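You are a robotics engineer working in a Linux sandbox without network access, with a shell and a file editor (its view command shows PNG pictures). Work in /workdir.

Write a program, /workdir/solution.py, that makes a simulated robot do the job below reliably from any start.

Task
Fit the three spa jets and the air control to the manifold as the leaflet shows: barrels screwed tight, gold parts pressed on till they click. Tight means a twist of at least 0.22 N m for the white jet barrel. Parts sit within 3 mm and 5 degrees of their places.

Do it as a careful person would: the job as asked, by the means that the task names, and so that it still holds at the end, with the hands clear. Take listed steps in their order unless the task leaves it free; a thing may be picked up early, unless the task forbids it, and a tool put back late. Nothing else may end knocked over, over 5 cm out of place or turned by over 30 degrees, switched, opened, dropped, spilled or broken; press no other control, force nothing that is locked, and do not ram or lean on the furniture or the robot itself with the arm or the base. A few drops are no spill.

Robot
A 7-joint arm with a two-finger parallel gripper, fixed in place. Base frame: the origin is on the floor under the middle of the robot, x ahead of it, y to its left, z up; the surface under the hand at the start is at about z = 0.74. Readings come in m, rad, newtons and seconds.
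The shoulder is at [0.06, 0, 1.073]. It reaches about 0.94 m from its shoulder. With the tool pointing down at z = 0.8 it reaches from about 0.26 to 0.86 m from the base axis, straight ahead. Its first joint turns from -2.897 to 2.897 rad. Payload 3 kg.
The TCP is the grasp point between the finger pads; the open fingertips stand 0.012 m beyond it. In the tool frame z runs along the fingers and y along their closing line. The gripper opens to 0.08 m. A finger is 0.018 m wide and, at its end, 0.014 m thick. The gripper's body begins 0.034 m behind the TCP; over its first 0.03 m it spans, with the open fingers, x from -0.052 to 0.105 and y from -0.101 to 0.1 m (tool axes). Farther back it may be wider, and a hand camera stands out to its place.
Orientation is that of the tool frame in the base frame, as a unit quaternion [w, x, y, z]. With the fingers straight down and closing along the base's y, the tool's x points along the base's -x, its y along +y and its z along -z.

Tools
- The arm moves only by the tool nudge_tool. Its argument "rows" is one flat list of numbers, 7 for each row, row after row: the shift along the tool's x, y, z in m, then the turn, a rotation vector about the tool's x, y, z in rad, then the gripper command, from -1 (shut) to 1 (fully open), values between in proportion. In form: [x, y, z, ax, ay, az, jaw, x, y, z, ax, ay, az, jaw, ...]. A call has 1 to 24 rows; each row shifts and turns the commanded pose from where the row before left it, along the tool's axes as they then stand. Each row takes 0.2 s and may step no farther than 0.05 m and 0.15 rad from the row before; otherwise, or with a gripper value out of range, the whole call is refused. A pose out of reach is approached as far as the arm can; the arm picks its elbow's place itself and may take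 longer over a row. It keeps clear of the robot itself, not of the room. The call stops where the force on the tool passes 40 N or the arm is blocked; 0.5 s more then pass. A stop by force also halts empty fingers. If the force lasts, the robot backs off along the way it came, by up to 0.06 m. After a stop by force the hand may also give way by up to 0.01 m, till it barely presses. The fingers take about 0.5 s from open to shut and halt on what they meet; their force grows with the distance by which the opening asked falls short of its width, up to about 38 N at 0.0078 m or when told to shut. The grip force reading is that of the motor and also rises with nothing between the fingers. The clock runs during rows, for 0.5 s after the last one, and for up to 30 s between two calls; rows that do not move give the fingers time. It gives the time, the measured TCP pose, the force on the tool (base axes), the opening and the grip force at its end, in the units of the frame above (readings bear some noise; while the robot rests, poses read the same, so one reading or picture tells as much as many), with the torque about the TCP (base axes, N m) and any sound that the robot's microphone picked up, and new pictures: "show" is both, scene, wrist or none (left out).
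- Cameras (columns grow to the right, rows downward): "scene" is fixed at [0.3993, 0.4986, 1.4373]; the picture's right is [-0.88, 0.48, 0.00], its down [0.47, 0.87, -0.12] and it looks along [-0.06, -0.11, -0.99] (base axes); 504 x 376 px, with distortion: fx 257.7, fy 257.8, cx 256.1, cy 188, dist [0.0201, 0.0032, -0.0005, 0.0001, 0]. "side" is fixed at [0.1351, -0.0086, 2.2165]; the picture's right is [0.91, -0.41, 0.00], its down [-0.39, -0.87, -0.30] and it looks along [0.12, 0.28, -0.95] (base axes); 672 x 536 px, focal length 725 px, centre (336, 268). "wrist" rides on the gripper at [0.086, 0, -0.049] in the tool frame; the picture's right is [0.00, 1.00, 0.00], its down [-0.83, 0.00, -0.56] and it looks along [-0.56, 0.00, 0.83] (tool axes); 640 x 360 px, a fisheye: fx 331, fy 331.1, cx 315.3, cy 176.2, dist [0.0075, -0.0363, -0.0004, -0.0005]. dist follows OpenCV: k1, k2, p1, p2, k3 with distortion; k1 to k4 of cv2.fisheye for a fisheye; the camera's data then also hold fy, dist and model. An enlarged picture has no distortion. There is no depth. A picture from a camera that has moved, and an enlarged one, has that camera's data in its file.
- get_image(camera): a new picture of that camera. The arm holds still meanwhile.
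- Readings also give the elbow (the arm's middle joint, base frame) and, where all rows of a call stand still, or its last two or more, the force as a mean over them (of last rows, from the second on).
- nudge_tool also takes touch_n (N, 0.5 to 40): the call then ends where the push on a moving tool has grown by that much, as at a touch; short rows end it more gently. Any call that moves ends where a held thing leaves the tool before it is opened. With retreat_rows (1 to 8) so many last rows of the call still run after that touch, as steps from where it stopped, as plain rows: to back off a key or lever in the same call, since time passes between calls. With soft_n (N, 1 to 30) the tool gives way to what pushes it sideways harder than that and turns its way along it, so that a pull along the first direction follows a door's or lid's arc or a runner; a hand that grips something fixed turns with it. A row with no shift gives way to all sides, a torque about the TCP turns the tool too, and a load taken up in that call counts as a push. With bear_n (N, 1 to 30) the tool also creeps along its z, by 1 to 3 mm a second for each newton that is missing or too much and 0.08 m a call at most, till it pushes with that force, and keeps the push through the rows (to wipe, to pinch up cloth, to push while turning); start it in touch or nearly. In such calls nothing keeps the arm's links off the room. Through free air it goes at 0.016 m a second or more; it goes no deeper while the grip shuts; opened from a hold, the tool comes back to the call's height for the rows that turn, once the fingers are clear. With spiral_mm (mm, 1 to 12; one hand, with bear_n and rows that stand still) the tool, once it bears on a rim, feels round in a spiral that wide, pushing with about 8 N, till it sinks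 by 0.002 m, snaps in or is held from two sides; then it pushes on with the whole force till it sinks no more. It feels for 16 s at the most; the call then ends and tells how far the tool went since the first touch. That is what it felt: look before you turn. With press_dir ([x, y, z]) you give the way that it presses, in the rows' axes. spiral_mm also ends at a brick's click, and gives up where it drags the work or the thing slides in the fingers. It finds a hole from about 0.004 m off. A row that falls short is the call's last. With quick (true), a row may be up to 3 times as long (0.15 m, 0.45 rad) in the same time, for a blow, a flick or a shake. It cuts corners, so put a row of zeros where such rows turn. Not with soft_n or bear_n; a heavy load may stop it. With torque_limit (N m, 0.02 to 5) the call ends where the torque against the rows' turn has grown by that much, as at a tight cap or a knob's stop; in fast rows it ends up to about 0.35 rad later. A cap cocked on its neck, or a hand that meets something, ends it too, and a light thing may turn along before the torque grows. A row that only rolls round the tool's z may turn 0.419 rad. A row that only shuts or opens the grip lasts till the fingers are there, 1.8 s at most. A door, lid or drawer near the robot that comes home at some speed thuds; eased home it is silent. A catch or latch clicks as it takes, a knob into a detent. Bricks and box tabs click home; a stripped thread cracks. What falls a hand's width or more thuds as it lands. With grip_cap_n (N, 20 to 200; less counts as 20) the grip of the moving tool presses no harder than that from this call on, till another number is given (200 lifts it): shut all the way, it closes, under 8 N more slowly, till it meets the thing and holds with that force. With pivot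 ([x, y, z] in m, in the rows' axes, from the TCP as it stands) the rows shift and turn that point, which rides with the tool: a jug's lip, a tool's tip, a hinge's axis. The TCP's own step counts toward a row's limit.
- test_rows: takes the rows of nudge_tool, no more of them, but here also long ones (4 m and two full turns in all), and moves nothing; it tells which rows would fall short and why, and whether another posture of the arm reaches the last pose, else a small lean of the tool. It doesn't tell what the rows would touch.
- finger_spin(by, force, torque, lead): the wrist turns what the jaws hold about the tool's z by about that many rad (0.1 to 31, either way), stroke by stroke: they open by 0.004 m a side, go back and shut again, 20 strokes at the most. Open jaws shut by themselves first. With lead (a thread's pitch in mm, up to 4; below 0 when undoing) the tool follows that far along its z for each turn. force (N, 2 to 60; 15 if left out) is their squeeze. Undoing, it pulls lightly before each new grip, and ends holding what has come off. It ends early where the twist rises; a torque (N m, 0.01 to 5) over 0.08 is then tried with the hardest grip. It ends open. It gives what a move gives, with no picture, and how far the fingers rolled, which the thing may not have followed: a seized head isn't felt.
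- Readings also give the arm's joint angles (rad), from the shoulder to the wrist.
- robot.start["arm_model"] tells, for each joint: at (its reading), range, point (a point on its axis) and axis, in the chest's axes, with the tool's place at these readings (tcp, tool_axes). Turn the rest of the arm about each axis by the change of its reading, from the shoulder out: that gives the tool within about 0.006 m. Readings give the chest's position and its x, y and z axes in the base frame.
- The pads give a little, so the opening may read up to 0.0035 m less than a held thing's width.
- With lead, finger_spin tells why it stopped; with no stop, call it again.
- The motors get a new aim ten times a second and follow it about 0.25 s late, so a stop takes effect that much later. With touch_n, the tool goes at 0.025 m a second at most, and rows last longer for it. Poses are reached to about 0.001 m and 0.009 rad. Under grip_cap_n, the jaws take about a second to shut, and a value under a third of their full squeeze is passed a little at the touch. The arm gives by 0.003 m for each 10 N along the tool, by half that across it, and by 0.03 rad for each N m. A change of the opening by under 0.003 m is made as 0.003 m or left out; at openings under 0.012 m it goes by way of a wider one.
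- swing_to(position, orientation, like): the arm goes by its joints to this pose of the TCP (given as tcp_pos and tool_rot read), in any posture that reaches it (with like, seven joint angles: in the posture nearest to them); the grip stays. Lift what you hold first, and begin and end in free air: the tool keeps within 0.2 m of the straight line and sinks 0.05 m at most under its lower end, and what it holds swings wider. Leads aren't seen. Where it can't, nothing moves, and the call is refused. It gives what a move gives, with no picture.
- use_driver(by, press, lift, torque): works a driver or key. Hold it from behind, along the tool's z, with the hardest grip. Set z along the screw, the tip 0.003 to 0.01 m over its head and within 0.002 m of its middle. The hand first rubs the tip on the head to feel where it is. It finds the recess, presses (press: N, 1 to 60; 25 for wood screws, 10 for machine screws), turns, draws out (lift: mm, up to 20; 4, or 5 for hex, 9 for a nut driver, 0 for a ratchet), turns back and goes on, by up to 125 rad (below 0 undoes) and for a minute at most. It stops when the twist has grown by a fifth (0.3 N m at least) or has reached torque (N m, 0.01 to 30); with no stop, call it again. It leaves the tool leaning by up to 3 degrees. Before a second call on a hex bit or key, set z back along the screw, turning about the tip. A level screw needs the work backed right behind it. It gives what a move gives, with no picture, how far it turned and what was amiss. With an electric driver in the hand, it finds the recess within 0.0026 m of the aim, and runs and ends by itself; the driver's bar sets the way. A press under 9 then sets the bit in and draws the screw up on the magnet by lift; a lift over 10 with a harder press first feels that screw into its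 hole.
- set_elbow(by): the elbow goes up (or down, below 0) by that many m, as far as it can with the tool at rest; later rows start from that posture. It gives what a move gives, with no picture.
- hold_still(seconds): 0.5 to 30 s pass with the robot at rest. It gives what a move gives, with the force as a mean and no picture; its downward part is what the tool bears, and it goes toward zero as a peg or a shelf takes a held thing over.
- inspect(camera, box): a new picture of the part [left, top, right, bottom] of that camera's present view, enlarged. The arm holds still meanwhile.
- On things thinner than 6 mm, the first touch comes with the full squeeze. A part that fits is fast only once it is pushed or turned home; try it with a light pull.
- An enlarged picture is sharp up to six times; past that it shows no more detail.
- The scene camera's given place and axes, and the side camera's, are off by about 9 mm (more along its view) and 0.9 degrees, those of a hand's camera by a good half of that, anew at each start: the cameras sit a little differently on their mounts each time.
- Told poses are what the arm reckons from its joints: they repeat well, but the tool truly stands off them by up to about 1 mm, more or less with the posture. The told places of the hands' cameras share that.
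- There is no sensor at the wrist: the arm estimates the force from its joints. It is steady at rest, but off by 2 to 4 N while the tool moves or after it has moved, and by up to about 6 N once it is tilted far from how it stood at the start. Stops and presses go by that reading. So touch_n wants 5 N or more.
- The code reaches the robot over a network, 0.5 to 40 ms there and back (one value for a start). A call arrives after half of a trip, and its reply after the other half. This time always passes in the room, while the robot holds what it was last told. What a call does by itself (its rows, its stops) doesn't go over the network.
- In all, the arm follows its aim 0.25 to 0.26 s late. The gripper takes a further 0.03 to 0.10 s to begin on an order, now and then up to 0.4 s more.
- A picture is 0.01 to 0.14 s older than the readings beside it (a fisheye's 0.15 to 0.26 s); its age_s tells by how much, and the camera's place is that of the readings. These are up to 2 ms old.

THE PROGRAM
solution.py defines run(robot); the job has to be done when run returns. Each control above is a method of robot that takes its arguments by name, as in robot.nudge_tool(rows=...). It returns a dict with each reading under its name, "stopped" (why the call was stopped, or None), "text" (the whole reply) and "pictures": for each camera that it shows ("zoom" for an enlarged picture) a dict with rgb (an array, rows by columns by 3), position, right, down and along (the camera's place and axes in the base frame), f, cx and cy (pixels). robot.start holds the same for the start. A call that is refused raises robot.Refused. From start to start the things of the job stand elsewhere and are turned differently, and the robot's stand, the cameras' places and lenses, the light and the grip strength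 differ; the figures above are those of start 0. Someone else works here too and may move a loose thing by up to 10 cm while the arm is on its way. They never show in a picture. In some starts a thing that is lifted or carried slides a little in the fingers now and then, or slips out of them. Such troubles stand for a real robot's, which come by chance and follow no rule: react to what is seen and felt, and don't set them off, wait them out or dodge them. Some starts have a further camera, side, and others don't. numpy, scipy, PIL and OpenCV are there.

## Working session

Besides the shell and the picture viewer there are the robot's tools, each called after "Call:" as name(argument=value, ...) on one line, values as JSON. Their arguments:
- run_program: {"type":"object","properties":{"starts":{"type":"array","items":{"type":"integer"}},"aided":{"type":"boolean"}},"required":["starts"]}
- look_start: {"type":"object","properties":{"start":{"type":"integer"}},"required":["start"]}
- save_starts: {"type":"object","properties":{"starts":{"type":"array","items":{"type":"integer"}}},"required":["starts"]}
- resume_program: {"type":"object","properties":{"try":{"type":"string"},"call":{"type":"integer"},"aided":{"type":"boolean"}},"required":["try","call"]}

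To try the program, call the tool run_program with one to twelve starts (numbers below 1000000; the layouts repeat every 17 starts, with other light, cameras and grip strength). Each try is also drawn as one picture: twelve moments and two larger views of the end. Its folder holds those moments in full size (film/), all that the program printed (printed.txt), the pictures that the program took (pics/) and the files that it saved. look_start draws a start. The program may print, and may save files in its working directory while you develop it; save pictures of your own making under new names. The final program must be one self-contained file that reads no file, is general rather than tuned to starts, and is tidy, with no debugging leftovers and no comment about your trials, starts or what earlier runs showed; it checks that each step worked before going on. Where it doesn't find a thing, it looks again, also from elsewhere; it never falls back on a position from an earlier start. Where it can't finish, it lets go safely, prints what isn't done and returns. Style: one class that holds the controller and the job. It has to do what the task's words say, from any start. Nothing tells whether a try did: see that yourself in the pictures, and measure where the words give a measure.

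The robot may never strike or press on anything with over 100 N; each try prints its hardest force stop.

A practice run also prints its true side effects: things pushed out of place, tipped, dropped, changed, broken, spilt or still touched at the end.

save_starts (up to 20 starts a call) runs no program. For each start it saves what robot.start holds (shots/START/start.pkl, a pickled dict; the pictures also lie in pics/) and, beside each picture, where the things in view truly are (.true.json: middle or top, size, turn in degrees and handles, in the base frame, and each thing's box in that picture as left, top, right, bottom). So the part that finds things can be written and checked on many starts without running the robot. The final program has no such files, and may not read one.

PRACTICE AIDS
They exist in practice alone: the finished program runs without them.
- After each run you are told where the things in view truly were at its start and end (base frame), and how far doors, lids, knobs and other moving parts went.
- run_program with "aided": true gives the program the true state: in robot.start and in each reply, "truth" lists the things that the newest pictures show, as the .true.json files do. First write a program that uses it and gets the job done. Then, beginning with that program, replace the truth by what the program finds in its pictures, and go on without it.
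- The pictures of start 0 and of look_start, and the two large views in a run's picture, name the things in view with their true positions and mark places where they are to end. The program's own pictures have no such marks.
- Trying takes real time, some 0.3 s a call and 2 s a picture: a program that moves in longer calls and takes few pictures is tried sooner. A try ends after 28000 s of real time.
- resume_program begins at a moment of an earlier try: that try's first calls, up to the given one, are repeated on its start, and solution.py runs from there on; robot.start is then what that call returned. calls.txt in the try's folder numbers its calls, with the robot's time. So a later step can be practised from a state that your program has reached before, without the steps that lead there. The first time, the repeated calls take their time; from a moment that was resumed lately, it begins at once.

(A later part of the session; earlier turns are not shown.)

```bash
cd /workdir; sed -n 310,392p dev/sol.py
```

```text
        self.pose = np.r_[position, yaw, np.arctan2(self.rot[2, 0], -self.rot[2, 2])]
        self.width = reply["grip_width"]
        self.heard += " ".join(line for line in reply["text"].splitlines() if line.startswith("heard"))
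        return reply

    def rows(self, legs, speed):
        """The rows that lead from the commanded pose along each leg, a pose or a chain of poses."""
        rows, (position, rot) = [], self.aim
        last = np.r_[position, self.pose[3:]]
        for leg in legs:
            chain = np.vstack([last, leg])
            steps = np.diff(chain, axis=0)
            ticks = np.r_[0, np.cumsum(np.maximum(np.linalg.norm(steps[:, :3], axis=1) / (0.2 * speed),
                                                  np.linalg.norm(steps[:, 3:], axis=1) / 0.13) + 1e-9)]
            for tick in np.linspace(0, ticks[-1], int(ticks[-1]) + 2)[1:]:
                last = np.array([np.interp(tick, ticks, column) for column in chain.T])
                turned = self.orient(*last[3:])
                rows.append([*(last[:3] - position) @ rot,
                             *Rotation.from_matrix(rot.T @ turned).as_rotvec(), self.opening / 0.04 - 1])
                position, rot = last[:3], turned
        return rows

    def send(self, rows, **options):
        """Runs rows; tells why they were stopped, if they were."""
        for first in range(0, len(rows), 24):
            reply = self.take_reading(
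                self.robot.nudge_tool(rows=np.ravel(rows[first:first + 24]).tolist(), **options))
            if reply["stopped"] or "short" in reply["text"]:
                self.aim = self.pose[:3], self.rot
                stopped = reply["stopped"] or "a row fell short"
                if "left the tool" in stopped and self.held is not None:
                    self.lose_hold()
                return stopped
        return None

    def lose_hold(self):
        self.held, self.lost = None, self.pose[:3].copy()
        raise Setback("the part slipped out of the fingers")

    def still(self, count=1):
        return [[0, 0, 0, 0, 0, 0, self.opening / 0.04 - 1]] * count

    def move(self, *legs, speed=0.24, **options):
        """Follows the legs; tells whether the hand arrived."""
        stopped = self.send(self.rows(legs, speed) + self.still(0 if options else 2), **options)
        goal = np.atleast_2d(legs[-1])[-1]
        rot = self.orient(*goal[3:])
        miss, twist = self.pose[:3] - goal[:3], Rotation.from_matrix(self.rot @ rot.T).as_rotvec()
        arrived = not stopped and np.linalg.norm(miss) < 4 * MM and np.linalg.norm(twist) < 0.04
        self.aim = self.pose[:3], self.rot
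        if arrived:
            self.aim = goal[:3] + 0.3 * miss, Rotation.from_rotvec(0.3 * twist).as_matrix() @ rot
        return arrived

    def set_opening(self, opening):
        self.opening = float(np.clip(opening, 0, 0.08))
        self.send(self.still())

    @staticmethod
    def raised(pose, by):
        return pose + [0, 0, by, 0, 0]

    def over(self, floor, pose):
        """The pose, raised if the fingertips would come within a millimetre of this height."""
        tips = pose[2] - 0.012 * np.cos(pose[4]) - 0.009 * abs(np.sin(pose[4]))
        return self.raised(pose, max(floor + MM - tips, 0))

    def route(self, goal):
        """The lowest short way to the goal, as legs: straight up, across, straight down."""
        blocks = self.obstacles()
        start, best = self.pose, None
        for detour in (0.0, 0.08, 0.16):
            length = np.linalg.norm((goal - start)[:2])
            count = int(max(length / 0.02, np.linalg.norm((goal - start)[3:]) / 0.12)) + 2
            share = np.linspace(0, 1, count)[:, None]
            way = start + share * (goal - start)
            way[:, :3] += detour * np.minimum(4 * np.minimum(share, 1 - share), 1) * self.level(
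                self.heading + np.pi / 2)
            way[:, 2] = min(start[2], goal[2])
            way[1:-1] = np.array([self.within_reach(pose) for pose in way])[1:-1]
            need = np.array([max(self.safe_height(pose, blocks), pose[2]) for pose in way])
            need[[0, -1]] = np.maximum(need[[0, -1]], [start[2], goal[2]])
            run = np.r_[0, np.cumsum(np.maximum(np.linalg.norm(np.diff(way[:, :2], axis=0), axis=1),
```

```bash
cd /workdir; sed -n 640,960p dev/sol.py
```

```text
    def ground(self, middle, half, cell, height):
        """A square grid of points at this height, rows along y."""
        ticks = np.arange(-half, half, cell)
        return np.stack(np.broadcast_arrays(middle[0] + ticks[None], middle[1] + ticks[:, None], height), -1)

    def best_place(self, grid, layers, headings, rate):
        """The place and heading that rate best; rate reads the layers by offsets along and ahead."""
        cell, size = grid[0, 1, 0] - grid[0, 0, 0], len(grid)
        pad = int(0.25 / cell)
        layers = [np.pad(layer, pad, mode="edge") for layer in layers]
        best = -np.inf, None, None
        for heading in headings:
            def read(layer, alongs, aheads, heading=heading):
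                offsets = [along * self.level(heading) + ahead * self.level(heading + np.pi / 2)
                           for along, ahead in product(alongs, aheads)]
                corners = np.round(np.array(offsets)[:, :2] / cell).astype(int) + pad
                return np.array([layers[layer][j:j + size, i:i + size] for i, j in corners])
            rating = rate(read)
            place = np.unravel_index(rating.argmax(), rating.shape)
            if rating[place] > best[0]:
                best = rating[place], grid[place].copy(), heading
        return best

    def spot_manifold(self, picture):
        """Looks for the white plate with four darker ports in a row; tells how well it matched."""
        grid = self.ground((0.2, 0.0), 0.8, 4 * MM, self.table + PLATE_HEIGHT + 0.006)
        pale = self.sample(picture.rgb.min(2), self.project(picture, grid)) * self.in_view(picture, grid) + 5
        layers = [np.log(cv2.GaussianBlur(pale, (0, 0), 1)),
                  cv2.erode(np.log(cv2.GaussianBlur(pale, (0, 0), 2)), np.ones((3, 3)))]
        row = (np.arange(4) - 1.5) * PORT_PITCH

        def rate(read):
            plate = read(0, (-0.15, -PORT_PITCH, 0, PORT_PITCH, 0.15), (-0.025, 0.025))
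            white = plate.mean(0)
            ports = np.minimum(white - read(1, row, [0]).max(0), 0.6)
            beside = white - np.maximum(read(0, row, [-0.065]).mean(0), read(0, row, [0.065]).mean(0))
            return ports + np.minimum(ports, beside) - 2 * (white - plate.min(0))

        rating, middle, heading = self.best_place(grid, layers, np.radians(np.arange(0, 180, 2)), rate)
        if rating > 0.15:
            middle[2] = self.table + PLATE_HEIGHT
            self.heading = self.azimuth(middle) + (heading - self.azimuth(middle)) % np.pi
            self.ports = middle + np.outer(row, self.level(self.heading))
        return rating

    def calibrate(self, pictures):
        """Solves for the camera's true mount and the ports' places from views of the ports."""
        shape, given, links = self.shapes["port"], self.mount.copy(), []
        sightings = [(n, port) for n, port in product(range(len(pictures)), range(4))
                     if self.in_view(pictures[n], self.ports[port] + 0.02 * UP, 40)]

        def state(x):
            drifts = x[15:].reshape(-1, 2) * [[picture.f / 0.2] for picture in pictures]
            return x[:6], np.c_[x[6:14].reshape(4, 2), np.full(4, x[14])], drifts

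        def misses(x):
            mount, ports, drifts = state(x)
            return [((self.project(pictures[n], ports[port] + points, mount) + drifts[n] - goals) * normals).sum(1)
                    for (n, port), (points, goals, normals) in zip(sightings, links)]

        x = np.r_[given, self.ports[:, :2].ravel(), self.ports[0, 2], np.zeros(2 * len(pictures))]
        for reach in (None, 5, 3, 2):
            drifts, links, trust = state(x)[2], [], []
            for n, port in sightings:
                picture, foot = pictures[n], self.ports[port]
                points, pixels, normals = self.edges(picture, shape, foot, UP)
                if reach is None:
                    shift = self.best_shift(picture, pixels, normals, 0.028 * self.scale(picture, foot))[0]
                    weight = np.full(len(pixels), 0.2)
                else:
                    way, weight = self.snap(picture, pixels + drifts[n], normals, reach)
                    shift = drifts[n] + normals * way[:, None]
                links.append((points, pixels + shift, normals))
                trust.append(weight)
            weights, sharp = 0.3 * np.concatenate(trust), 4.0 if reach is None else 0.7
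            x = least_squares(lambda x: np.r_[(x[:6] - given) / 0.01, x[15:] / (0.3 * MM),
                                              weights * np.arcsinh(np.concatenate(misses(x)) / sharp)],
                              x, x_scale=MM, max_nfev=10).x
            self.mount, self.ports, _ = state(x)
        self.table = self.ports[0, 2] - PLATE_HEIGHT
        row = self.ports[3] - self.ports[0]
        self.heading = self.wrap(np.arctan2(row[1], row[0]), self.heading)
        support = np.median([np.mean(weight * (np.abs(miss) < 1)) for weight, miss in zip(trust, misses(x))])
        spacing = np.linalg.norm(np.diff(self.ports, axis=0), axis=1)
        return support > 0.5 and np.ptp(spacing) < 2 * MM

    def hues_at(self, picture, alongs, aheads, height):
        points = np.array([[self.manifold_point(along, ahead, height) for along in alongs] for ahead in aheads])
        return self.sample(picture.hues, self.project(picture, points))[self.in_view(picture, points)]

    def learn_hues(self, picture):
        """Takes the hues of the bare table and of white from the manifold's surroundings."""
        beside = self.hues_at(picture, np.linspace(-0.25, 0.25, 50), (-0.11, -0.08, 0.08, 0.11), 0)
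        plate = self.hues_at(picture, (-PORT_PITCH, 0, PORT_PITCH), np.linspace(-0.03, 0.03, 9), PLATE_HEIGHT)
        self.table_hue, self.white_hue = np.median(beside, 0), np.median(plate, 0)

    def labels_behind(self, picture):
        """Whether the ports' labels face away from the robot, which puts AIR at the other end."""
        alongs = np.add.outer((np.arange(4) - 1.5) * PORT_PITCH, np.linspace(-0.012, 0.012, 13)).ravel()
        ahead, behind = (self.hues_at(picture, alongs, side * np.linspace(0.032, 0.04, 5), PLATE_HEIGHT)[:, 2]
                         for side in (1, -1))
        return behind.std() > 2 * ahead.std()

    def map_table(self, pictures):
        """Finds the table's outline and the foot of the leaflet; tells whether the leaflet showed."""
        grid = self.ground(self.manifold_point(0), 0.76, 4 * MM, self.table)
        bare = np.zeros(grid.shape[:2], np.float32)
        seen = np.zeros(grid.shape[:2], bool)
        for picture in pictures:
            hues = self.sample(cv2.GaussianBlur(picture.hues, (0, 0), 1), self.project(picture, grid))
            shown = self.in_view(picture, grid)
            bare[shown & (np.linalg.norm((hues - self.table_hue)[..., :2], axis=-1) < 0.085)] = 1
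            seen |= shown
        solid = cv2.morphologyEx(bare.astype(np.uint8), cv2.MORPH_OPEN, np.ones((7, 7), np.uint8))
        _, labels, stats, _ = cv2.connectedComponentsWithStats(solid)
        top = grid[labels == 1 + stats[1:, cv2.CC_STAT_AREA].argmax()]
        self.table_edge = cv2.convexHull(top[:, :2].astype(np.float32))
        front = np.linspace(-0.2, 0.2, 15)

        def rate(read):
            edge = read(0, front, (0.005, 0.015)).mean(0) + read(1, front, (-0.005, -0.03)).mean(0)
            ends = (read(0, (-LEAFLET_HALF - 0.008, LEAFLET_HALF + 0.008), (-0.008, -0.016)).mean(0)
                    + read(1, (-LEAFLET_HALF + 0.006, LEAFLET_HALF - 0.006), (-0.008, -0.016)).mean(0))
            return edge + 0.5 * ends - 2 + 0.5 * read(2, (-0.2, 0.2), (-0.12,)).min(0)

        inside = np.zeros(grid.shape[:2], np.float32)
        cv2.fillConvexPoly(inside, np.round((self.table_edge - grid[0, 0, :2]) / (4 * MM)).astype(np.int32), 1)
        layers = [cv2.GaussianBlur(layer, (0, 0), 0.8) for layer in (bare, seen * (1 - bare) * inside, inside)]
        rating, foot, heading = self.best_place(grid, layers, self.heading + np.radians(np.arange(-45, 46)), rate)
        if rating > 0.5:
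            self.leaflet = foot, heading
        return rating > 0.5

    def inside_table(self, point):
        """How far inside the table's edge the point lies."""
        return cv2.pointPolygonTest(self.table_edge, (float(point[0]), float(point[1])), True)

    def shade(self, grid, eye, blocks, margin, lowest=None):
        """The cells of a level grid that these blocks, grown by the margin, hide from the eye."""
        mask = np.zeros(grid.shape[:2], np.uint8)
        cell, height = grid[0, 1, 0] - grid[0, 0, 0], grid[0, 0, 2]
        for x, y, heading, length, width, rounding, top in blocks:
            corners = []
            for angle in (np.arange(12) + 0.5) * np.pi / 6:
                c, s = np.cos(angle), np.sin(angle)
                along, ahead = np.sign(c) * length + c * (rounding + margin), np.sign(s) * width + s * (rounding + margin)
                corner = [x, y, 0] + along * self.level(heading) + ahead * self.level(heading + np.pi / 2)
                for z in (self.table if lowest is None else lowest, min(top, eye[2] - 0.02)):
                    corners.append((eye + (corner - eye) * (eye[2] - height) / (eye[2] - z) - grid[0, 0])[:2] / cell)
            cv2.fillConvexPoly(mask, cv2.convexHull(np.round(corners).astype(np.int32)), 1)
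        return mask > 0

    @staticmethod
    def disc(cells):
        return cv2.getStructuringElement(cv2.MORPH_ELLIPSE, (2 * int(cells) + 1,) * 2)

    def tints(self, hues):
        """Which of these hues are of which colour."""
        red, blue, light = np.moveaxis(hues - self.white_hue, -1, 0)
        return {"blue": (blue > 0.25) & (red < -0.15), "red": (red > 0.55) & (blue > -0.3),
                "gold": (blue < -0.5) & (red < -0.45 * blue), "black": light < -0.9}

    def blobs(self, picture):
        """Patches of the parts' colours, seen from above, and the cells that were seen well."""
        eye, cell, plate = self.camera(picture)[0], 1.5 * MM, self.ports[0, 2]
        drop = eye[2] - self.table - 0.02
        grid = self.ground(eye, 1.1 * drop, cell, self.table + 0.02)
        blur = max(0.5, 0.4 * cell * picture.f / drop)
        hues = self.sample(cv2.GaussianBlur(picture.hues, (0, 0), blur), self.project(picture, grid))
        red, blue, light = (hues - self.white_hue).transpose(2, 0, 1)

        def grown(mask, by):
            return cv2.dilate(mask.astype(np.uint8), self.disc(by / cell)) > 0

        on_table = np.zeros(grid.shape[:2], np.uint8)
        edge = eye[:2] + (self.table_edge - eye[:2]) * drop / (drop + 0.02)
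        cv2.fillConvexPoly(on_table, np.round((edge - grid[0, 0, :2]) / cell).astype(np.int32), 1)
        shown = self.in_view(picture, grid)
        usable = (shown & (on_table > 0) & ~self.shade(grid, eye, self.leaflet_blocks(), 0.008)
                  & ~self.shade(grid, eye, self.stack_blocks(), 0.005, plate))
        manifold = self.shade(grid, eye, self.manifold_blocks(), 0.005)
        clean = (*self.manifold_point(0, -0.006)[:2], self.heading, PLATE_HALF[0] - 0.008, 0.032, 0, plate)
        on_plate = self.shade(grid, eye, [clean], 0, plate)
        masks = self.tints(hues)
        brown = (red > 0.12) & (blue < -0.12) & ~masks["red"] & ~grown(masks["gold"], 0.004)
        turn = np.arange(16) * np.pi / 8
        ring = [np.sort([np.roll(light, np.round(radius / cell * np.array([np.sin(a), np.cos(a)])).astype(int), (0, 1))
                         for a in turn], 0) for radius in (0.009, 0.019, 0.028)]
        darkness = np.minimum(ring[0][8], ring[2][8]) - ring[1][12]
        masks["black"] = grown((darkness > 0.3) & (ring[1][12] < -0.9), 0.006)
        taken = grown(masks["blue"] | masks["red"] | masks["gold"] | brown, 0.007) | grown(masks["black"], 0.024)
        contrast = cv2.morphologyEx(light, cv2.MORPH_GRADIENT, self.disc(2))
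        foreign = np.linalg.norm((hues - self.table_hue)[..., :2], axis=-1) > 0.075
        masks["pale"] = foreign & (contrast > 0.3) & ~taken & (on_plate | ~manifold) & ~grown(on_table == 0, 0.008)
        masks["brown"] = brown
        whole = ~grown(~shown, 0.003)
        steep = np.linalg.norm(grid[..., :2] - eye[:2], axis=-1) < 0.9 * drop
        found = []
        for colour, mask in masks.items():
            mask = cv2.morphologyEx((mask & usable).astype(np.uint8), cv2.MORPH_CLOSE, self.disc(4))
            for contour in cv2.findContours(mask, cv2.RETR_EXTERNAL, cv2.CHAIN_APPROX_NONE)[0]:
                (u, v), sides, angle = cv2.minAreaRect(contour)
                place = int(round(v)), int(round(u))
                if (cv2.contourArea(contour) * cell ** 2 > 50e-6 and steep[place]
                        and whole[contour[:, 0, 1], contour[:, 0, 0]].all()):
                    found.append(Record(colour=colour, point=grid[place], length=max(sides) * cell,
                                        breadth=min(sides) * cell, on_plate=on_plate[place],
                                        heading=np.radians(angle + 90 * (sides[0] < sides[1]))))
        clear = ~grown(~(usable & (on_plate | ~manifold)), 0.02) & ~grown(~shown, 0.045) & steep
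        return found, grid, clear

    def note_things(self, picture):
        """Brings the list of loose parts, and the gasket strip's place, up to date with a picture."""
        blobs, grid, clear = self.blobs(picture)
        eye, found = self.camera(picture)[0], []
        for blob in blobs:
            if blob.colour == "brown" and 0.2 < blob.length < 0.25 and blob.breadth < 0.085:
                self.strip = eye + (blob.point - eye) * (eye[2] - self.table - 0.008) / (eye[2] - blob.point[2]), blob.heading
        for blob in blobs:
            shapes = [self.shapes[kind] for kind in PARTS if PARTS[kind][0] == blob.colour]
            if not shapes or blob.length > 0.12:
                continue
            floor = self.ports[0, 2] if blob.on_plate else self.table
            if blob.colour == "black" and self.strip is not None:
                pegs = self.strip[0] + np.outer((-1, 0, 1), PEG_PITCH * self.level(self.strip[1]))
                floor += PEG_HEIGHT * (np.linalg.norm((pegs - blob.point)[:, :2], axis=1).min() < 0.025)
            guesses = []
            for shape in shapes:
                centre = eye + (blob.point - eye) * (eye[2] - floor - shape.height / 2) / (eye[2] - blob.point[2])
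                guesses.append((shape, centre - UP * shape.height / 2, UP, UP))
            thing = self.match([picture], guesses, 0.018, UPRIGHT, keep=2)
            thing.sure = thing.support > SURE
            if not thing.sure:
                thing.shape, thing.foot = min(guesses, key=lambda guess: abs(2.1 * guess[0].radius - blob.length))[:2]
            thing.floor = floor
            found.append(thing)
        kept = []
        for thing in self.things:
            centre = self.middle(thing)
            spot = eye + (centre - eye) * (eye[2] - grid[0, 0, 2]) / (eye[2] - centre[2])
            column, row = np.round((spot - grid[0, 0])[:2] / (1.5 * MM)).astype(int)
            twins = [new for new in found if np.linalg.norm((self.middle(new) - centre)[:2]) < 0.022]
            in_sight = min(row, column) >= 0 and max(row, column) < len(grid) and clear[row, column]
            if twins and thing.sure and not in_sight and not any(new.sure for new in twins):
                found = [new for new in found if all(new is not twin for twin in twins)]
                kept.append(thing)
            elif not twins and not in_sight:
                kept.append(thing)
        for thing in sorted(found, key=lambda new: -new.support):
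            if all(np.linalg.norm((self.middle(thing) - self.middle(other))[:2])
                   > max(0.022, other.sure * (other.shape.radius + 0.007)) for other in kept):
                kept.append(thing)
        self.things = kept

    # ---------------------------------------------------------------- the survey

    def overview(self, point, yaw):
        """A wide picture from high over a point of the table."""
        pose = self.within_reach(self.view_pose(np.r_[point[:2], self.table], yaw, 0.36, 0.237, 0.43))
        self.travel(pose)
        return self.shoot()

    def find_manifold(self):
        """Looks where the fixed cameras suggest, then all round; gives a picture of the manifold."""
        places = []
        for name, shot in self.robot.start["pictures"].items():
            if name != "wrist" and self.spot_manifold(self.develop(shot)) > 0.15:
                places.append((self.manifold_point(0.04), self.heading))
        for azimuth in (0.6, 0.0, -0.6, 1.2, -1.2, 0.3, -0.3, 0.9, -0.9):
            places.append((SHOULDER + 0.52 * self.level(azimuth), azimuth + np.pi / 2))
        for point, yaw in places:
            picture = self.overview(point, yaw)
            rating = self.spot_manifold(picture)
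            if rating > 0.15 and np.linalg.norm((self.manifold_point(0.04) - point)[:2]) > 0.05:
                picture = self.overview(self.manifold_point(0.04), self.heading)
                rating = self.spot_manifold(picture)
            if rating > 0.5:
                return picture
        raise Unfinished("the manifold wasn't found")

    def measure_ports(self, overview):
        """Calibrates the camera on the ports; each port ends placed as seen in the fitting posture."""
        views = [(along, 0, 0, 0.25, 0.15) for along in (np.arange(4) - 1.5) * PORT_PITCH]
        views += [(0.041, -1.57, -0.45, 0, 0.2), (0.041, -3.0, 0, 0.25, 0.15), (-0.041, -3.0, 0.55, 0.05, 0.19)]
        pictures = []
        for along, turn, *attitude in views:
            point = self.manifold_point(along, 0, PLATE_HEIGHT + 0.013)
            pose = self.view_pose(point, self.heading + turn, *attitude)
            if not turn or self.reachable(pose) and self.clearance(pose, self.opening, self.obstacles()) > 0.03:
                self.travel(pose)
                pictures.append(self.shoot(point, 0.48 * attitude[-1]))
        if not self.calibrate([overview] + pictures):
            raise Setback("the ports didn't show clearly")
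        for port, picture in zip(self.ports, pictures):
            port[:2] = self.refine([picture], self.shapes["port"], port, UP, UPRIGHT, np.eye(3)).foot[:2]
        return pictures[:4]

    def survey(self):
        self.set_opening(0.0)
        for _ in range(3):
            try:
                pictures = [self.find_manifold()]
                pictures += [self.overview(self.manifold_point(along), self.heading) for along in (0.38, -0.3)]
                self.learn_hues(pictures[0])
                self.map_table(pictures)
                close_ups = self.measure_ports(pictures[0])
                break
            except Setback as setback:
                print(f"Looking for the manifold again: {setback}.")
        else:
            raise Unfinished("the manifold's ports couldn't be measured")
        self.learn_hues(pictures[0])
        self.map_table(pictures)
        if self.labels_behind(close_ups[1]):
            self.ports = self.ports[::-1]
        for picture in pictures:
            self.note_things(picture)

    def search(self, kind):
        """Looks over the table anew, view by view, till a part that may be of this kind shows."""
```

```bash
cd /workdir; sed -n 960,1309p dev/sol.py; cat dev/tail.py; cat dev/mk.sh
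```

```text
        """Looks over the table anew, view by view, till a part that may be of this kind shows."""
        for ahead, along in product((0, 0.14, -0.12), (0.04, -0.22, 0.3, -0.48, 0.56)):
            self.note_things(self.overview(self.manifold_point(along, ahead), self.heading))
            if self.candidates(kind):
                return
        raise Unfinished(f"no {kind} was found")

    # ---------------------------------------------------------------- picking up

    def candidates(self, kind):
        colour = self.shapes[kind].colour
        return [thing for thing in self.things
                if thing.shape.kind == kind or not thing.sure and thing.shape.colour == colour]

    def grasp_pose(self, thing, yaw, pitch):
        """The pose and the width at which the fingers take a thing, along its axis or across it."""
        shape, along = thing.shape, self.orient(yaw, pitch)[:, 2]
        lean = np.arccos(np.clip(-along @ thing.axis, -1, 1))
        if thing.axis[2] > 0.9:
            tip = thing.foot + thing.axis * (shape.grip - 0.012 + 0.009 * np.sin(lean))
            width = shape.width
        else:
            tip, width = thing.foot + thing.axis * shape.waist + 0.008 * along, 2 * shape.radius
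        lowest = thing.foot[2] - self.underside(shape, thing.axis)
        floor = self.ports[0, 2] if abs(lowest - self.ports[0, 2]) < 0.004 else self.table
        return self.over(floor, np.r_[tip - 0.012 * along, yaw, pitch]), width

    def plan_grasp(self, thing, near):
        """The best clear grasp, with a yaw near the given one if nothing speaks against it."""
        tilt = np.arccos(np.clip(thing.axis[2], -1, 1))
        if tilt < 0.1:
            yaws = near + np.arange(-36, 37) * np.pi / 18
            pitches = 0, 0.12, -0.12, 0.25, -0.25, 0.38, -0.38, 0.5, -0.5, 0.62, 0.74, 0.86
        else:
            yaws = np.arctan2(thing.axis[1], thing.axis[0]) + np.arange(-2, 3) * np.pi
            pitches = np.arange(-0.5, 1.01, 0.1)
        top = thing.foot[2] + self.underside(thing.shape, -thing.axis)
        options = []
        for yaw, pitch in product(yaws, pitches):
            pose, width = self.grasp_pose(thing, yaw, pitch)
            rot = self.orient(yaw, pitch)
            above = pose - np.r_[rot[:, 2] * (top + 0.03 - pose[2]) / -rot[2, 2], 0, 0]
            if self.reachable(pose) and self.reachable(above):
                needed = self.upright_pitch(thing.axis @ rot)
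                left = abs(needed - np.clip(needed, *SETTING_PITCH))
                cost = 0.15 * abs(yaw - near) + 2 * abs(pitch) + 2.5 * min(abs(needed), 0.6) + 6 * left
                for play in (0.016, 0.008):
                    grasp = Record(pose=pose, above=above, width=width, opening=min(width + play, 0.08))
                    options.append((cost + 0.3 * (play < 0.01), grasp))
        blocks = self.obstacles(without=thing)
        blocks[self.gaps(thing.foot[None], blocks)[0] <= 0, 6] -= 0.003

        def penalty(grasp):
            room = min(self.clearance(pose, grasp.opening, blocks)
                       for pose in np.linspace(grasp.pose, grasp.above, 3))
            return np.inf if room < 0.0025 else (
                100 * max(0.010 - room, 0) + 20 * self.screening(self.middle(thing), grasp.above, blocks))

        return self.cheapest(options, penalty)

    @staticmethod
    def upright_pitch(axis):
        """The pitch that stands a held part upright, given its axis in the tool's frame."""
        return np.arctan2(axis[0], -axis[2])

    def nearest_thing(self, point, colour, within):
        things = [(np.linalg.norm((self.middle(thing) - point)[:2]), n) for n, thing in enumerate(self.things)
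                  if thing.shape.colour == colour]
        return self.things[min(things)[1]] if things and min(things)[0] < within else None

    def examine(self, thing):
        """Looks at a thing from close by; gives it as it stands now, with the picture that shows it."""
        grasp = self.plan_grasp(thing, self.heading)
        point = self.middle(thing)
        self.go_look(point, *((self.heading, 0.0) if grasp is None else grasp.pose[3:]))
        self.forget(thing)
        picture = self.shoot()
        self.note_things(picture)
        found = self.nearest_thing(point, thing.shape.colour, 0.04)
        if found is None:
            raise Setback(f"the {thing.shape.kind} is no longer where it was")
        if not found.sure:
            picture = self.study(found)
        return found, picture

    def forget(self, thing):
        self.things = [other for other in self.things if other is not thing]

    def lying_guesses(self, shape, tilts, point, floor):
        """A part's possible attitudes at these tilts, resting on a floor with its middle at a point."""
        for tilt in tilts:
            for heading in np.arange(24 if 0.03 < tilt < 3.11 else 1) * np.pi / 12:
                axis = np.cos(tilt) * UP + np.sin(tilt) * self.level(heading)
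                foot = np.r_[(point - axis * shape.height / 2)[:2], floor + self.underside(shape, axis)]
                yield shape, foot, axis, UP

    def study(self, thing):
        """Works out from two views what a thing is and how it lies; gives the last picture."""
        point = self.middle(thing)
        pictures = [self.shoot(point, 0.05)]
        self.go_look(point, self.pose[3], unlike=self.unit(self.eye(self.pose) - point))
        pictures.append(self.shoot(point, 0.05))
        shapes = [self.shapes[kind] for kind in PARTS if PARTS[kind][0] == thing.shape.colour]
        for leaning in (False, True):
            guesses = [guess for shape in shapes for guess in self.lying_guesses(
                shape, np.arange(0.2, 3.1, 0.3) if leaning else self.rest_tilts(shape), point, thing.floor)]
            seen = self.match(pictures, guesses, 0.02, LOOSE, keep=6)
            if seen.support > SURE:
                break
        if seen.support < 0.4:
            self.forget(thing)
            raise Setback(f"what looked like a {thing.shape.kind} isn't clear")
        vars(thing).update(vars(seen), sure=True)
        return pictures[1]

    def pick(self, kind, port):
        """Takes a part of this kind so that it can be held upright over the port."""
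        target = self.ports[port] if self.lost is None else self.lost
        for _ in range(8):
            if not self.candidates(kind):
                self.search(kind)
            thing, picture = self.examine(min(self.candidates(kind), key=lambda thing: (
                np.linalg.norm(thing.foot - target) + (thing.shape.kind != kind) * 0.5)))
            if thing.shape.kind == kind:
                self.grasp(thing, picture)
                self.lost = None
                if self.fitting_yaw(port) is not None:
                    return
                target = self.set_down().foot
        raise Setback(f"no {kind} could be taken")

    def grasp(self, thing, picture):
        grasp = self.plan_grasp(thing, self.pose[3])
        if grasp is None:
            raise Setback(f"the fingers have no room round the {thing.shape.kind}")
        self.opening = grasp.opening
        self.travel(grasp.above)
        close = self.shoot(self.middle(thing), 0.045)
        seen = self.match([close], [(thing.shape, thing.foot, thing.axis, UP)], 0.006, UPRIGHT)
        if seen.support < 0.35 or np.linalg.norm(seen.foot - thing.foot) > 0.004:
            raise Setback(f"the {thing.shape.kind} is no longer where it was")
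        both = self.refine([close, picture], thing.shape, seen.foot, thing.axis,
                           (0.01, 0.01, 0.001, 1e-5, 1e-5, 1e-5), np.eye(3))
        thing.foot = both.foot
        self.take(thing, grasp)

    def take(self, thing, grasp):
        """Goes down on a thing from just above it and shuts the fingers."""
        shape = thing.shape
        pose = self.grasp_pose(thing, *grasp.pose[3:])[0]
        above = grasp.above + pose - grasp.pose
        self.move(above, pose, touch_n=12)
        if np.linalg.norm(self.pose[:3] - pose[:3]) > 0.002 or not self.move(pose, speed=0.02):
            self.move(above, speed=0.05)
            raise Setback(f"the fingers met something on their way to the {shape.kind}")
        self.set_opening(0)
        if not -0.005 < self.width - grasp.width < 0.0015:
            self.set_opening(grasp.opening)
            self.move(above, speed=0.05)
            raise Setback(f"the fingers missed the {shape.kind}")
        self.forget(thing)
        self.held = Record(shape=shape, foot=(thing.foot - self.pose[:3]) @ self.rot * [1, 0, 1],
                           axis=self.unit(thing.axis @ self.rot * [1, 0, 1]), width=grasp.width)
        if shape.kind == "gasket":
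            self.peel(pose)

    def peel(self, pose):
        """Lifts a gasket with one side first, as it squashes in the grip and would pinch its peg."""
        steps = [(0.004, 0.15), (0.006, 0), (0.006, 0), (0, -0.15)]
        self.send([[0, 0, -lift, roll, 0, 0, -1] for lift, roll in steps] + self.still(3))
        self.aim = self.pose[:3], self.rot
        if self.width > GASKET_SQUASHED + 0.003:
            self.move(self.raised(pose, 0.003), touch_n=8, speed=0.012)
            self.release()
            raise Setback("the gasket clung to its peg")
        self.held.foot += [0, 0, 0.005]

    def release(self):
        """Opens the fingers just enough and backs out along them."""
        shape, width, self.held = self.held.shape, self.held.width, None
        self.set_opening(width + 0.009)
        self.move(self.pose - np.r_[self.rot[:, 2] * min(shape.height, 0.03), 0, 0], speed=0.06)

    def standing_pose(self, spot, yaw, pitch):
        """The pose that rests the held part on the table with its middle over a spot."""
        rot, held = self.orient(yaw, pitch), self.held
        height = self.table + self.underside(held.shape, rot @ held.axis) - (rot @ held.foot)[2]
        return self.over(self.table, np.r_[spot[:2] - (rot @ self.middle(held))[:2], height, yaw, pitch])

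    def set_down(self):
        """Stands the held part on a free, handy spot of the table, as upright as the hand can turn it."""
        held, blocks = self.held, self.obstacles()
        spots = self.ground(self.manifold_point(0), 0.6, 0.03, self.table).reshape(-1, 3)
        room = self.gaps(spots, blocks).min(1) - held.shape.radius
        needed = self.upright_pitch(held.axis)
        steepest = np.clip(needed, SETTING_PITCH[0] - 0.15, SETTING_PITCH[1] + 0.15)
        pitch = next((pitch for pitch in np.linspace(steepest, 0, 40)
                      if self.hand(self.standing_pose(spots[0], 0, pitch), 0)[2 * len(self.finger):, 2][
                          :len(self.body)].min() > self.table + 0.006), 0.0)
        options = []
        for spot, free in zip(spots, room):
            if free > 0.035 and self.inside_table(spot) > 0.07 and 0.36 < np.hypot(*(spot - SHOULDER)[:2]) < 0.74:
                for turn in np.arange(-12, 13) * np.pi / 6:
                    cost = 4 * np.linalg.norm((spot - self.pose[:3])[:2]) + 0.25 * abs(turn) + 20 * max(0.06 - free, 0)
                    options.append((cost, (spot, self.pose[3] + turn, pitch)))

        def penalty(place):
            pose = self.standing_pose(*place)
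            clear = self.reachable(pose) and self.clearance(pose, held.width + 0.012, blocks) > 0.015
            return 0 if clear else np.inf

        place = self.cheapest(options, penalty)
        if place is None:
            raise Setback(f"there is no free spot for the {held.shape.kind}")
        self.travel(self.raised(self.standing_pose(*place), 0.025))
        self.check_hold()
        pose = self.standing_pose(*place)
        self.move(self.raised(pose, -MM), touch_n=8)
        self.move(self.pose)
        thing = Record(shape=held.shape, foot=self.pose[:3] + self.rot @ held.foot, axis=self.rot @ held.axis,
                       sure=False, floor=self.table)
        self.release()
        self.things.append(thing)
        return thing

    # ---------------------------------------------------------------- fitting

    def stack(self, port):
        """The port and what is fitted to it, as (shape, the foot's height over the plate)."""
        shapes = [self.shapes[kind] for kind, place in self.fitted if place == port]
        return [(self.shapes["port"], 0.0)] + [(shape, shape.seat) for shape in shapes]

    def holding_pose(self, port, height, yaw):
        """The pose that holds the part upright over the port, its foot so high over the plate."""
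        pitch = self.upright_pitch(self.held.axis)
        pose = np.r_[self.ports[port] + height * UP - self.orient(yaw, pitch) @ self.held.foot, yaw, pitch]
        under_fingers = [seat + shape.height for shape, seat in self.stack(port) if 2 * shape.radius > self.width - 0.002]
        return self.over(self.ports[port, 2] + max(under_fingers, default=0), pose)

    def fitting_yaw(self, port):
        """The yaw at which the held part can be put on the port, if there is one."""
        blocks = self.obstacles()
        blocks = blocks[self.gaps(self.ports[[port]], blocks)[0] > 0]
        for turn in (0, -np.pi, -np.pi / 2, -np.pi / 4, -3 * np.pi / 4):
            pose = self.holding_pose(port, self.held.shape.seat, self.heading + turn)
            if (abs(pose[4]) < FITTING_LEAN and self.reachable(pose)
                    and self.clearance(pose, self.held.width + 0.009, blocks) > 0.004):
                return pose[3]
        return None

    def check_hold(self):
        """Looks at the part in the fingers and notes how it sits there now."""
        held, shape = self.held, self.held.shape
        if self.width < 0.005:
            self.lose_hold()
        if shape.kind == "gasket":
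            shape = self.make_shape("gasket")
            shape.strain -= (1 - GASKET_SQUASHED / shape.width) * np.outer(self.rot[:, 1], self.rot[:, 1])
        centre = self.pose[:3] + self.rot @ self.middle(held)
        picture = self.shoot(centre, 0.045)
        guesses = []
        for turn in (0, -0.12, 0.12, -0.25, 0.25):
            axis = self.rot @ Rotation.from_rotvec([0, turn, 0]).apply(held.axis)
            guesses.append((shape, centre - axis * shape.height / 2, axis, self.rot[:, 0]))
        seen = self.match([picture], guesses, 0.012, IN_HAND, self.rot, keep=2)
        return seen, picture

    def insert(self, kind, port):
        """Carries the held part to the port and lowers it as far as it goes by itself."""
        rest = self.shapes[kind].seat + THREAD_TRAVEL * (kind == "barrel")
        entry = max(seat + shape.height for shape, seat in self.stack(port)) + 0.01
        yaw = self.fitting_yaw(port)
        self.travel(self.holding_pose(port, entry, yaw))
        self.check_hold()
        hover, goal = self.holding_pose(port, entry, yaw), self.holding_pose(port, rest, yaw)
        self.move(hover, speed=0.05)
        if kind == "gasket":
            self.move(goal, speed=0.012, touch_n=8)
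            return
        self.move(self.raised(goal, -0.0015), speed=0.018, touch_n=10)
        if self.pose[2] - goal[2] > 0.003:
            self.send(self.still(4), bear_n=12, spiral_mm=4, press_dir=(-UP @ self.rot).tolist())
            self.aim = self.pose[:3], self.rot
            self.move(np.r_[self.pose[:2], goal[2] - 0.0015, goal[3:]], speed=0.018, touch_n=12)
        if self.pose[2] - goal[2] > 0.003:
            raise Setback(f"the {kind} didn't go in")

    def press_home(self, kind):
        for force in (22, 30, 36):
            if "snap" in self.heard or "click" in self.heard:
                return
            self.move(self.raised(self.pose, -0.0003 * force - 0.004), speed=0.015, touch_n=force)
        if "snap" not in self.heard and "click" not in self.heard:
            raise Setback(f"the {kind} didn't click")

    def screw_tight(self, port):
        shape = self.shapes["barrel"]
        self.held = None
        self.set_opening(shape.width + 0.008)
        self.move(np.r_[self.ports[port] + UP * (shape.seat + THREAD_TRAVEL + shape.grip), self.pose[3], 0], speed=0.04)
        for _ in range(3):
            reply = self.take_reading(self.robot.finger_spin(by=12, force=15, torque=TIGHT, lead=THREAD_PITCH))
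            self.aim, self.opening = (self.pose[:3], self.rot), self.width
            if "twist" in (reply["stopped"] or ""):
                break
        self.move(self.raised(self.pose, 0.04), speed=0.06)

    def see_on_port(self, kind, port):
        """Looks at the port from beside and above; gives the part as it shows there."""
        shape = self.make_shape(kind)
        home = self.ports[port] + shape.seat * UP
        layers = self.stack(port) + [(shape, shape.seat)]
        shape.solid = self.raster([(layer.kind, seat - shape.seat) for layer, seat in layers])
        top = max(seat + layer.height for layer, seat in layers)
        self.travel(np.r_[self.ports[port] + UP * (top + 0.04), self.heading, 0])
        picture = self.shoot(home + UP * shape.height / 2, 0.045)
        seen = self.match([picture], [(shape, home, UP, self.level(self.heading))], 0.014, ON_PORT)
        return seen, picture

    def fit(self, kind, port):
        self.pick(kind, port)
        self.heard = ""
        self.insert(kind, port)
        if kind == "barrel":
            self.screw_tight(port)
        else:
            if self.shapes[kind].colour == "gold":
                self.press_home(kind)
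            self.release()
        self.see_on_port(kind, port)
        self.fitted.append((kind, port))

    def run(self):
        self.survey()
        for kind, port in STEPS:
            for _ in range(3):
                try:
                    self.fit(kind, port)
                    break
                except Setback as setback:
                    print(f"Trying the {kind} again: {setback}.")
                    if self.held is not None:
                        return
            else:
                return
        self.travel(self.raised(self.pose, 0.15))


def run(robot):
    SpaJetFitter(robot).run()


# ======================================================================== dev only
import pickle, time, traceback
np.set_printoptions(precision=1, suppress=True, linewidth=200)
NAMES = {'gasket': 'gasket', 'nozzle': 'nozzle', 'barrel': 'barrel', 'spout': 'spout', 'ring': 'ring', 'spool': 'spool', 'knob': 'cap'}


class Spy:
    def __init__(self, robot):
        self.r, self.start, self.Refused, self.n, self.t, self.truth = robot, robot.start, robot.Refused, 0, 0, robot.start.get('truth')

    def __getattr__(self, name):
        def call(**k):
            self.n += 1
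            r = getattr(self.r, name)(**k)
            self.last = r
            self.t = r.get('time', self.t)
            self.truth = r.get('truth') or self.truth
            extra = [l for l in r['text'].splitlines() if not l.startswith(('time', 'tcp_pos', 'tool_rot', 'force', 'ft_torque', 'grip_width', 'gripper_force', 'joint', 'stops so far', 'elbow', 'chest', 'mean force'))]
            if extra and name != 'inspect': log(f'   #{self.n} {name}', {a: b for a, b in k.items() if a != 'rows'}, [e[:110] for e in extra], 'F', r.get('force'))
            return r
        return call


LOG = open('log.txt', 'w', buffering=1)
def log(*a): print(*a, file=LOG)


class Dev(SpaJetFitter):
    def say(self, *a): log(f'#{self.robot.n} t={self.robot.t:.0f}', *a)

    def true(self, kind, point):
        c = [t for t in self.robot.truth or [] if any(a in t['name'] and v == kind for a, v in NAMES.items())]
        if not c: return ''
        t = min(c, key=lambda t: np.linalg.norm(np.array(t['centre']) - point))
        return f"true-off {(np.array(t['centre']) - point) * 1e3} tilt {t.get('tilt')}"

    def draw(self, picture, seen, tag):
        im = picture.rgb.astype('u1')[..., ::-1].copy()
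        for u, v in self.edges(picture, seen.shape, seen.foot, seen.axis)[1][::2]: cv2.circle(im, (int(round(u)), int(round(v))), 1, (255, 0, 255), -1)
        cv2.imwrite(f'd{self.robot.n:03d}_{tag}_{seen.shape.kind}.jpg', im)

    def match(self, pictures, guesses, search, slack, *a, **k):
        seen = super().match(pictures, guesses, search, slack, *a, **k)
        tag = {UPRIGHT: 'up', LOOSE: 'loose', IN_HAND: 'hand', ON_PORT: 'port'}[slack]
        if tag == 'up' and search > 0.01: return seen
        c = self.middle(seen); g = guesses[0]; d = c - (g[1] + g[2] * g[0].height / 2); ax = seen.axis
        if tag == 'hand': d, ax = d @ self.rot, (ax - g[2]) @ self.rot
        self.say(tag, seen.shape.kind, f's={seen.support:.2f}', 'd', d * 1e3, 'ax', np.degrees(ax[:2]) if tag != 'loose' else np.degrees([np.arccos(ax[2]), np.arctan2(ax[1], ax[0])]), self.true(seen.shape.kind, c))
        for n, p in enumerate(pictures): self.draw(p, seen, tag + str(n or ''))
        return seen

    def survey(self):
        super().survey()
        self.say('survey', 'ports', (self.ports * 1e3).tolist(), 'n', len(self.things), [(t.shape.kind, round(float(t.support), 2)) for t in self.things if not t.sure], 'leaflet', self.leaflet is not None)

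    def take(self, thing, grasp):
        self.say('take', thing.shape.kind, thing.foot * 1e3, f's={thing.support:.2f} yaw {grasp.pose[3]:.2f} pitch {grasp.pose[4]:.2f} room {1e3 * self.clearance(grasp.pose, grasp.opening, self.obstacles(thing)):.0f}')
        super().take(thing, grasp)
        self.say('held', self.held.foot * 1e3, f'w={self.width * 1e3:.1f}')

    def insert(self, kind, port):
        try:
            super().insert(kind, port)
        finally:
            if self.held is not None: self.say('inserted', self.true(kind, self.ports[port] + UP * (self.shapes[kind].seat + self.shapes[kind].height / 2)), (self.pose[:3] + self.rot @ self.held.foot - self.ports[port] - self.shapes[kind].seat * UP) * 1e3, 'F', self.robot.last['force'])

    def press_home(self, kind):
        z = self.pose[2]
        super().press_home(kind)
        self.say(f'pressed {(self.pose[2] - z) * 1e3:.1f}')

    def fit(self, kind, port):
        state = {k: v for k, v in vars(self).items() if k not in ('robot', 'survey')}
        pickle.dump(state, open(f'state{self.robot.n:03d}.pkl', 'wb'))
        self.say('=====', kind, port)
        try:
            super().fit(kind, port)
        except Setback as e:
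            self.say('SETBACK', e); raise


def run(robot):
    job = Dev(Spy(robot))
    job.run()
    job.say('END')


def resumed(robot, path):
    job = Dev.__new__(Dev)
    vars(job).update(pickle.load(open('/workdir/runs/' + path, 'rb')))
    job.robot = Spy(robot); job.robot.n = int(path[-7:-4])
    job.shapes = {kind: job.make_shape(kind) for kind in SECTIONS}
    job.finger, job.body = job.box_points(FINGER), job.box_points(BODY)
    for t in job.things: t.shape = job.shapes[t.shape.kind]
    if job.held is not None: job.held.shape = job.shapes[job.held.shape.kind]
    job.survey = lambda: None
    return job
#!/bin/bash
cd /workdir; cat dev/sol.py dev/tail.py $1 > solution.py; python3 -m py_compile solution.py; python3 -m pyflakes solution.py 2>/dev/null
```

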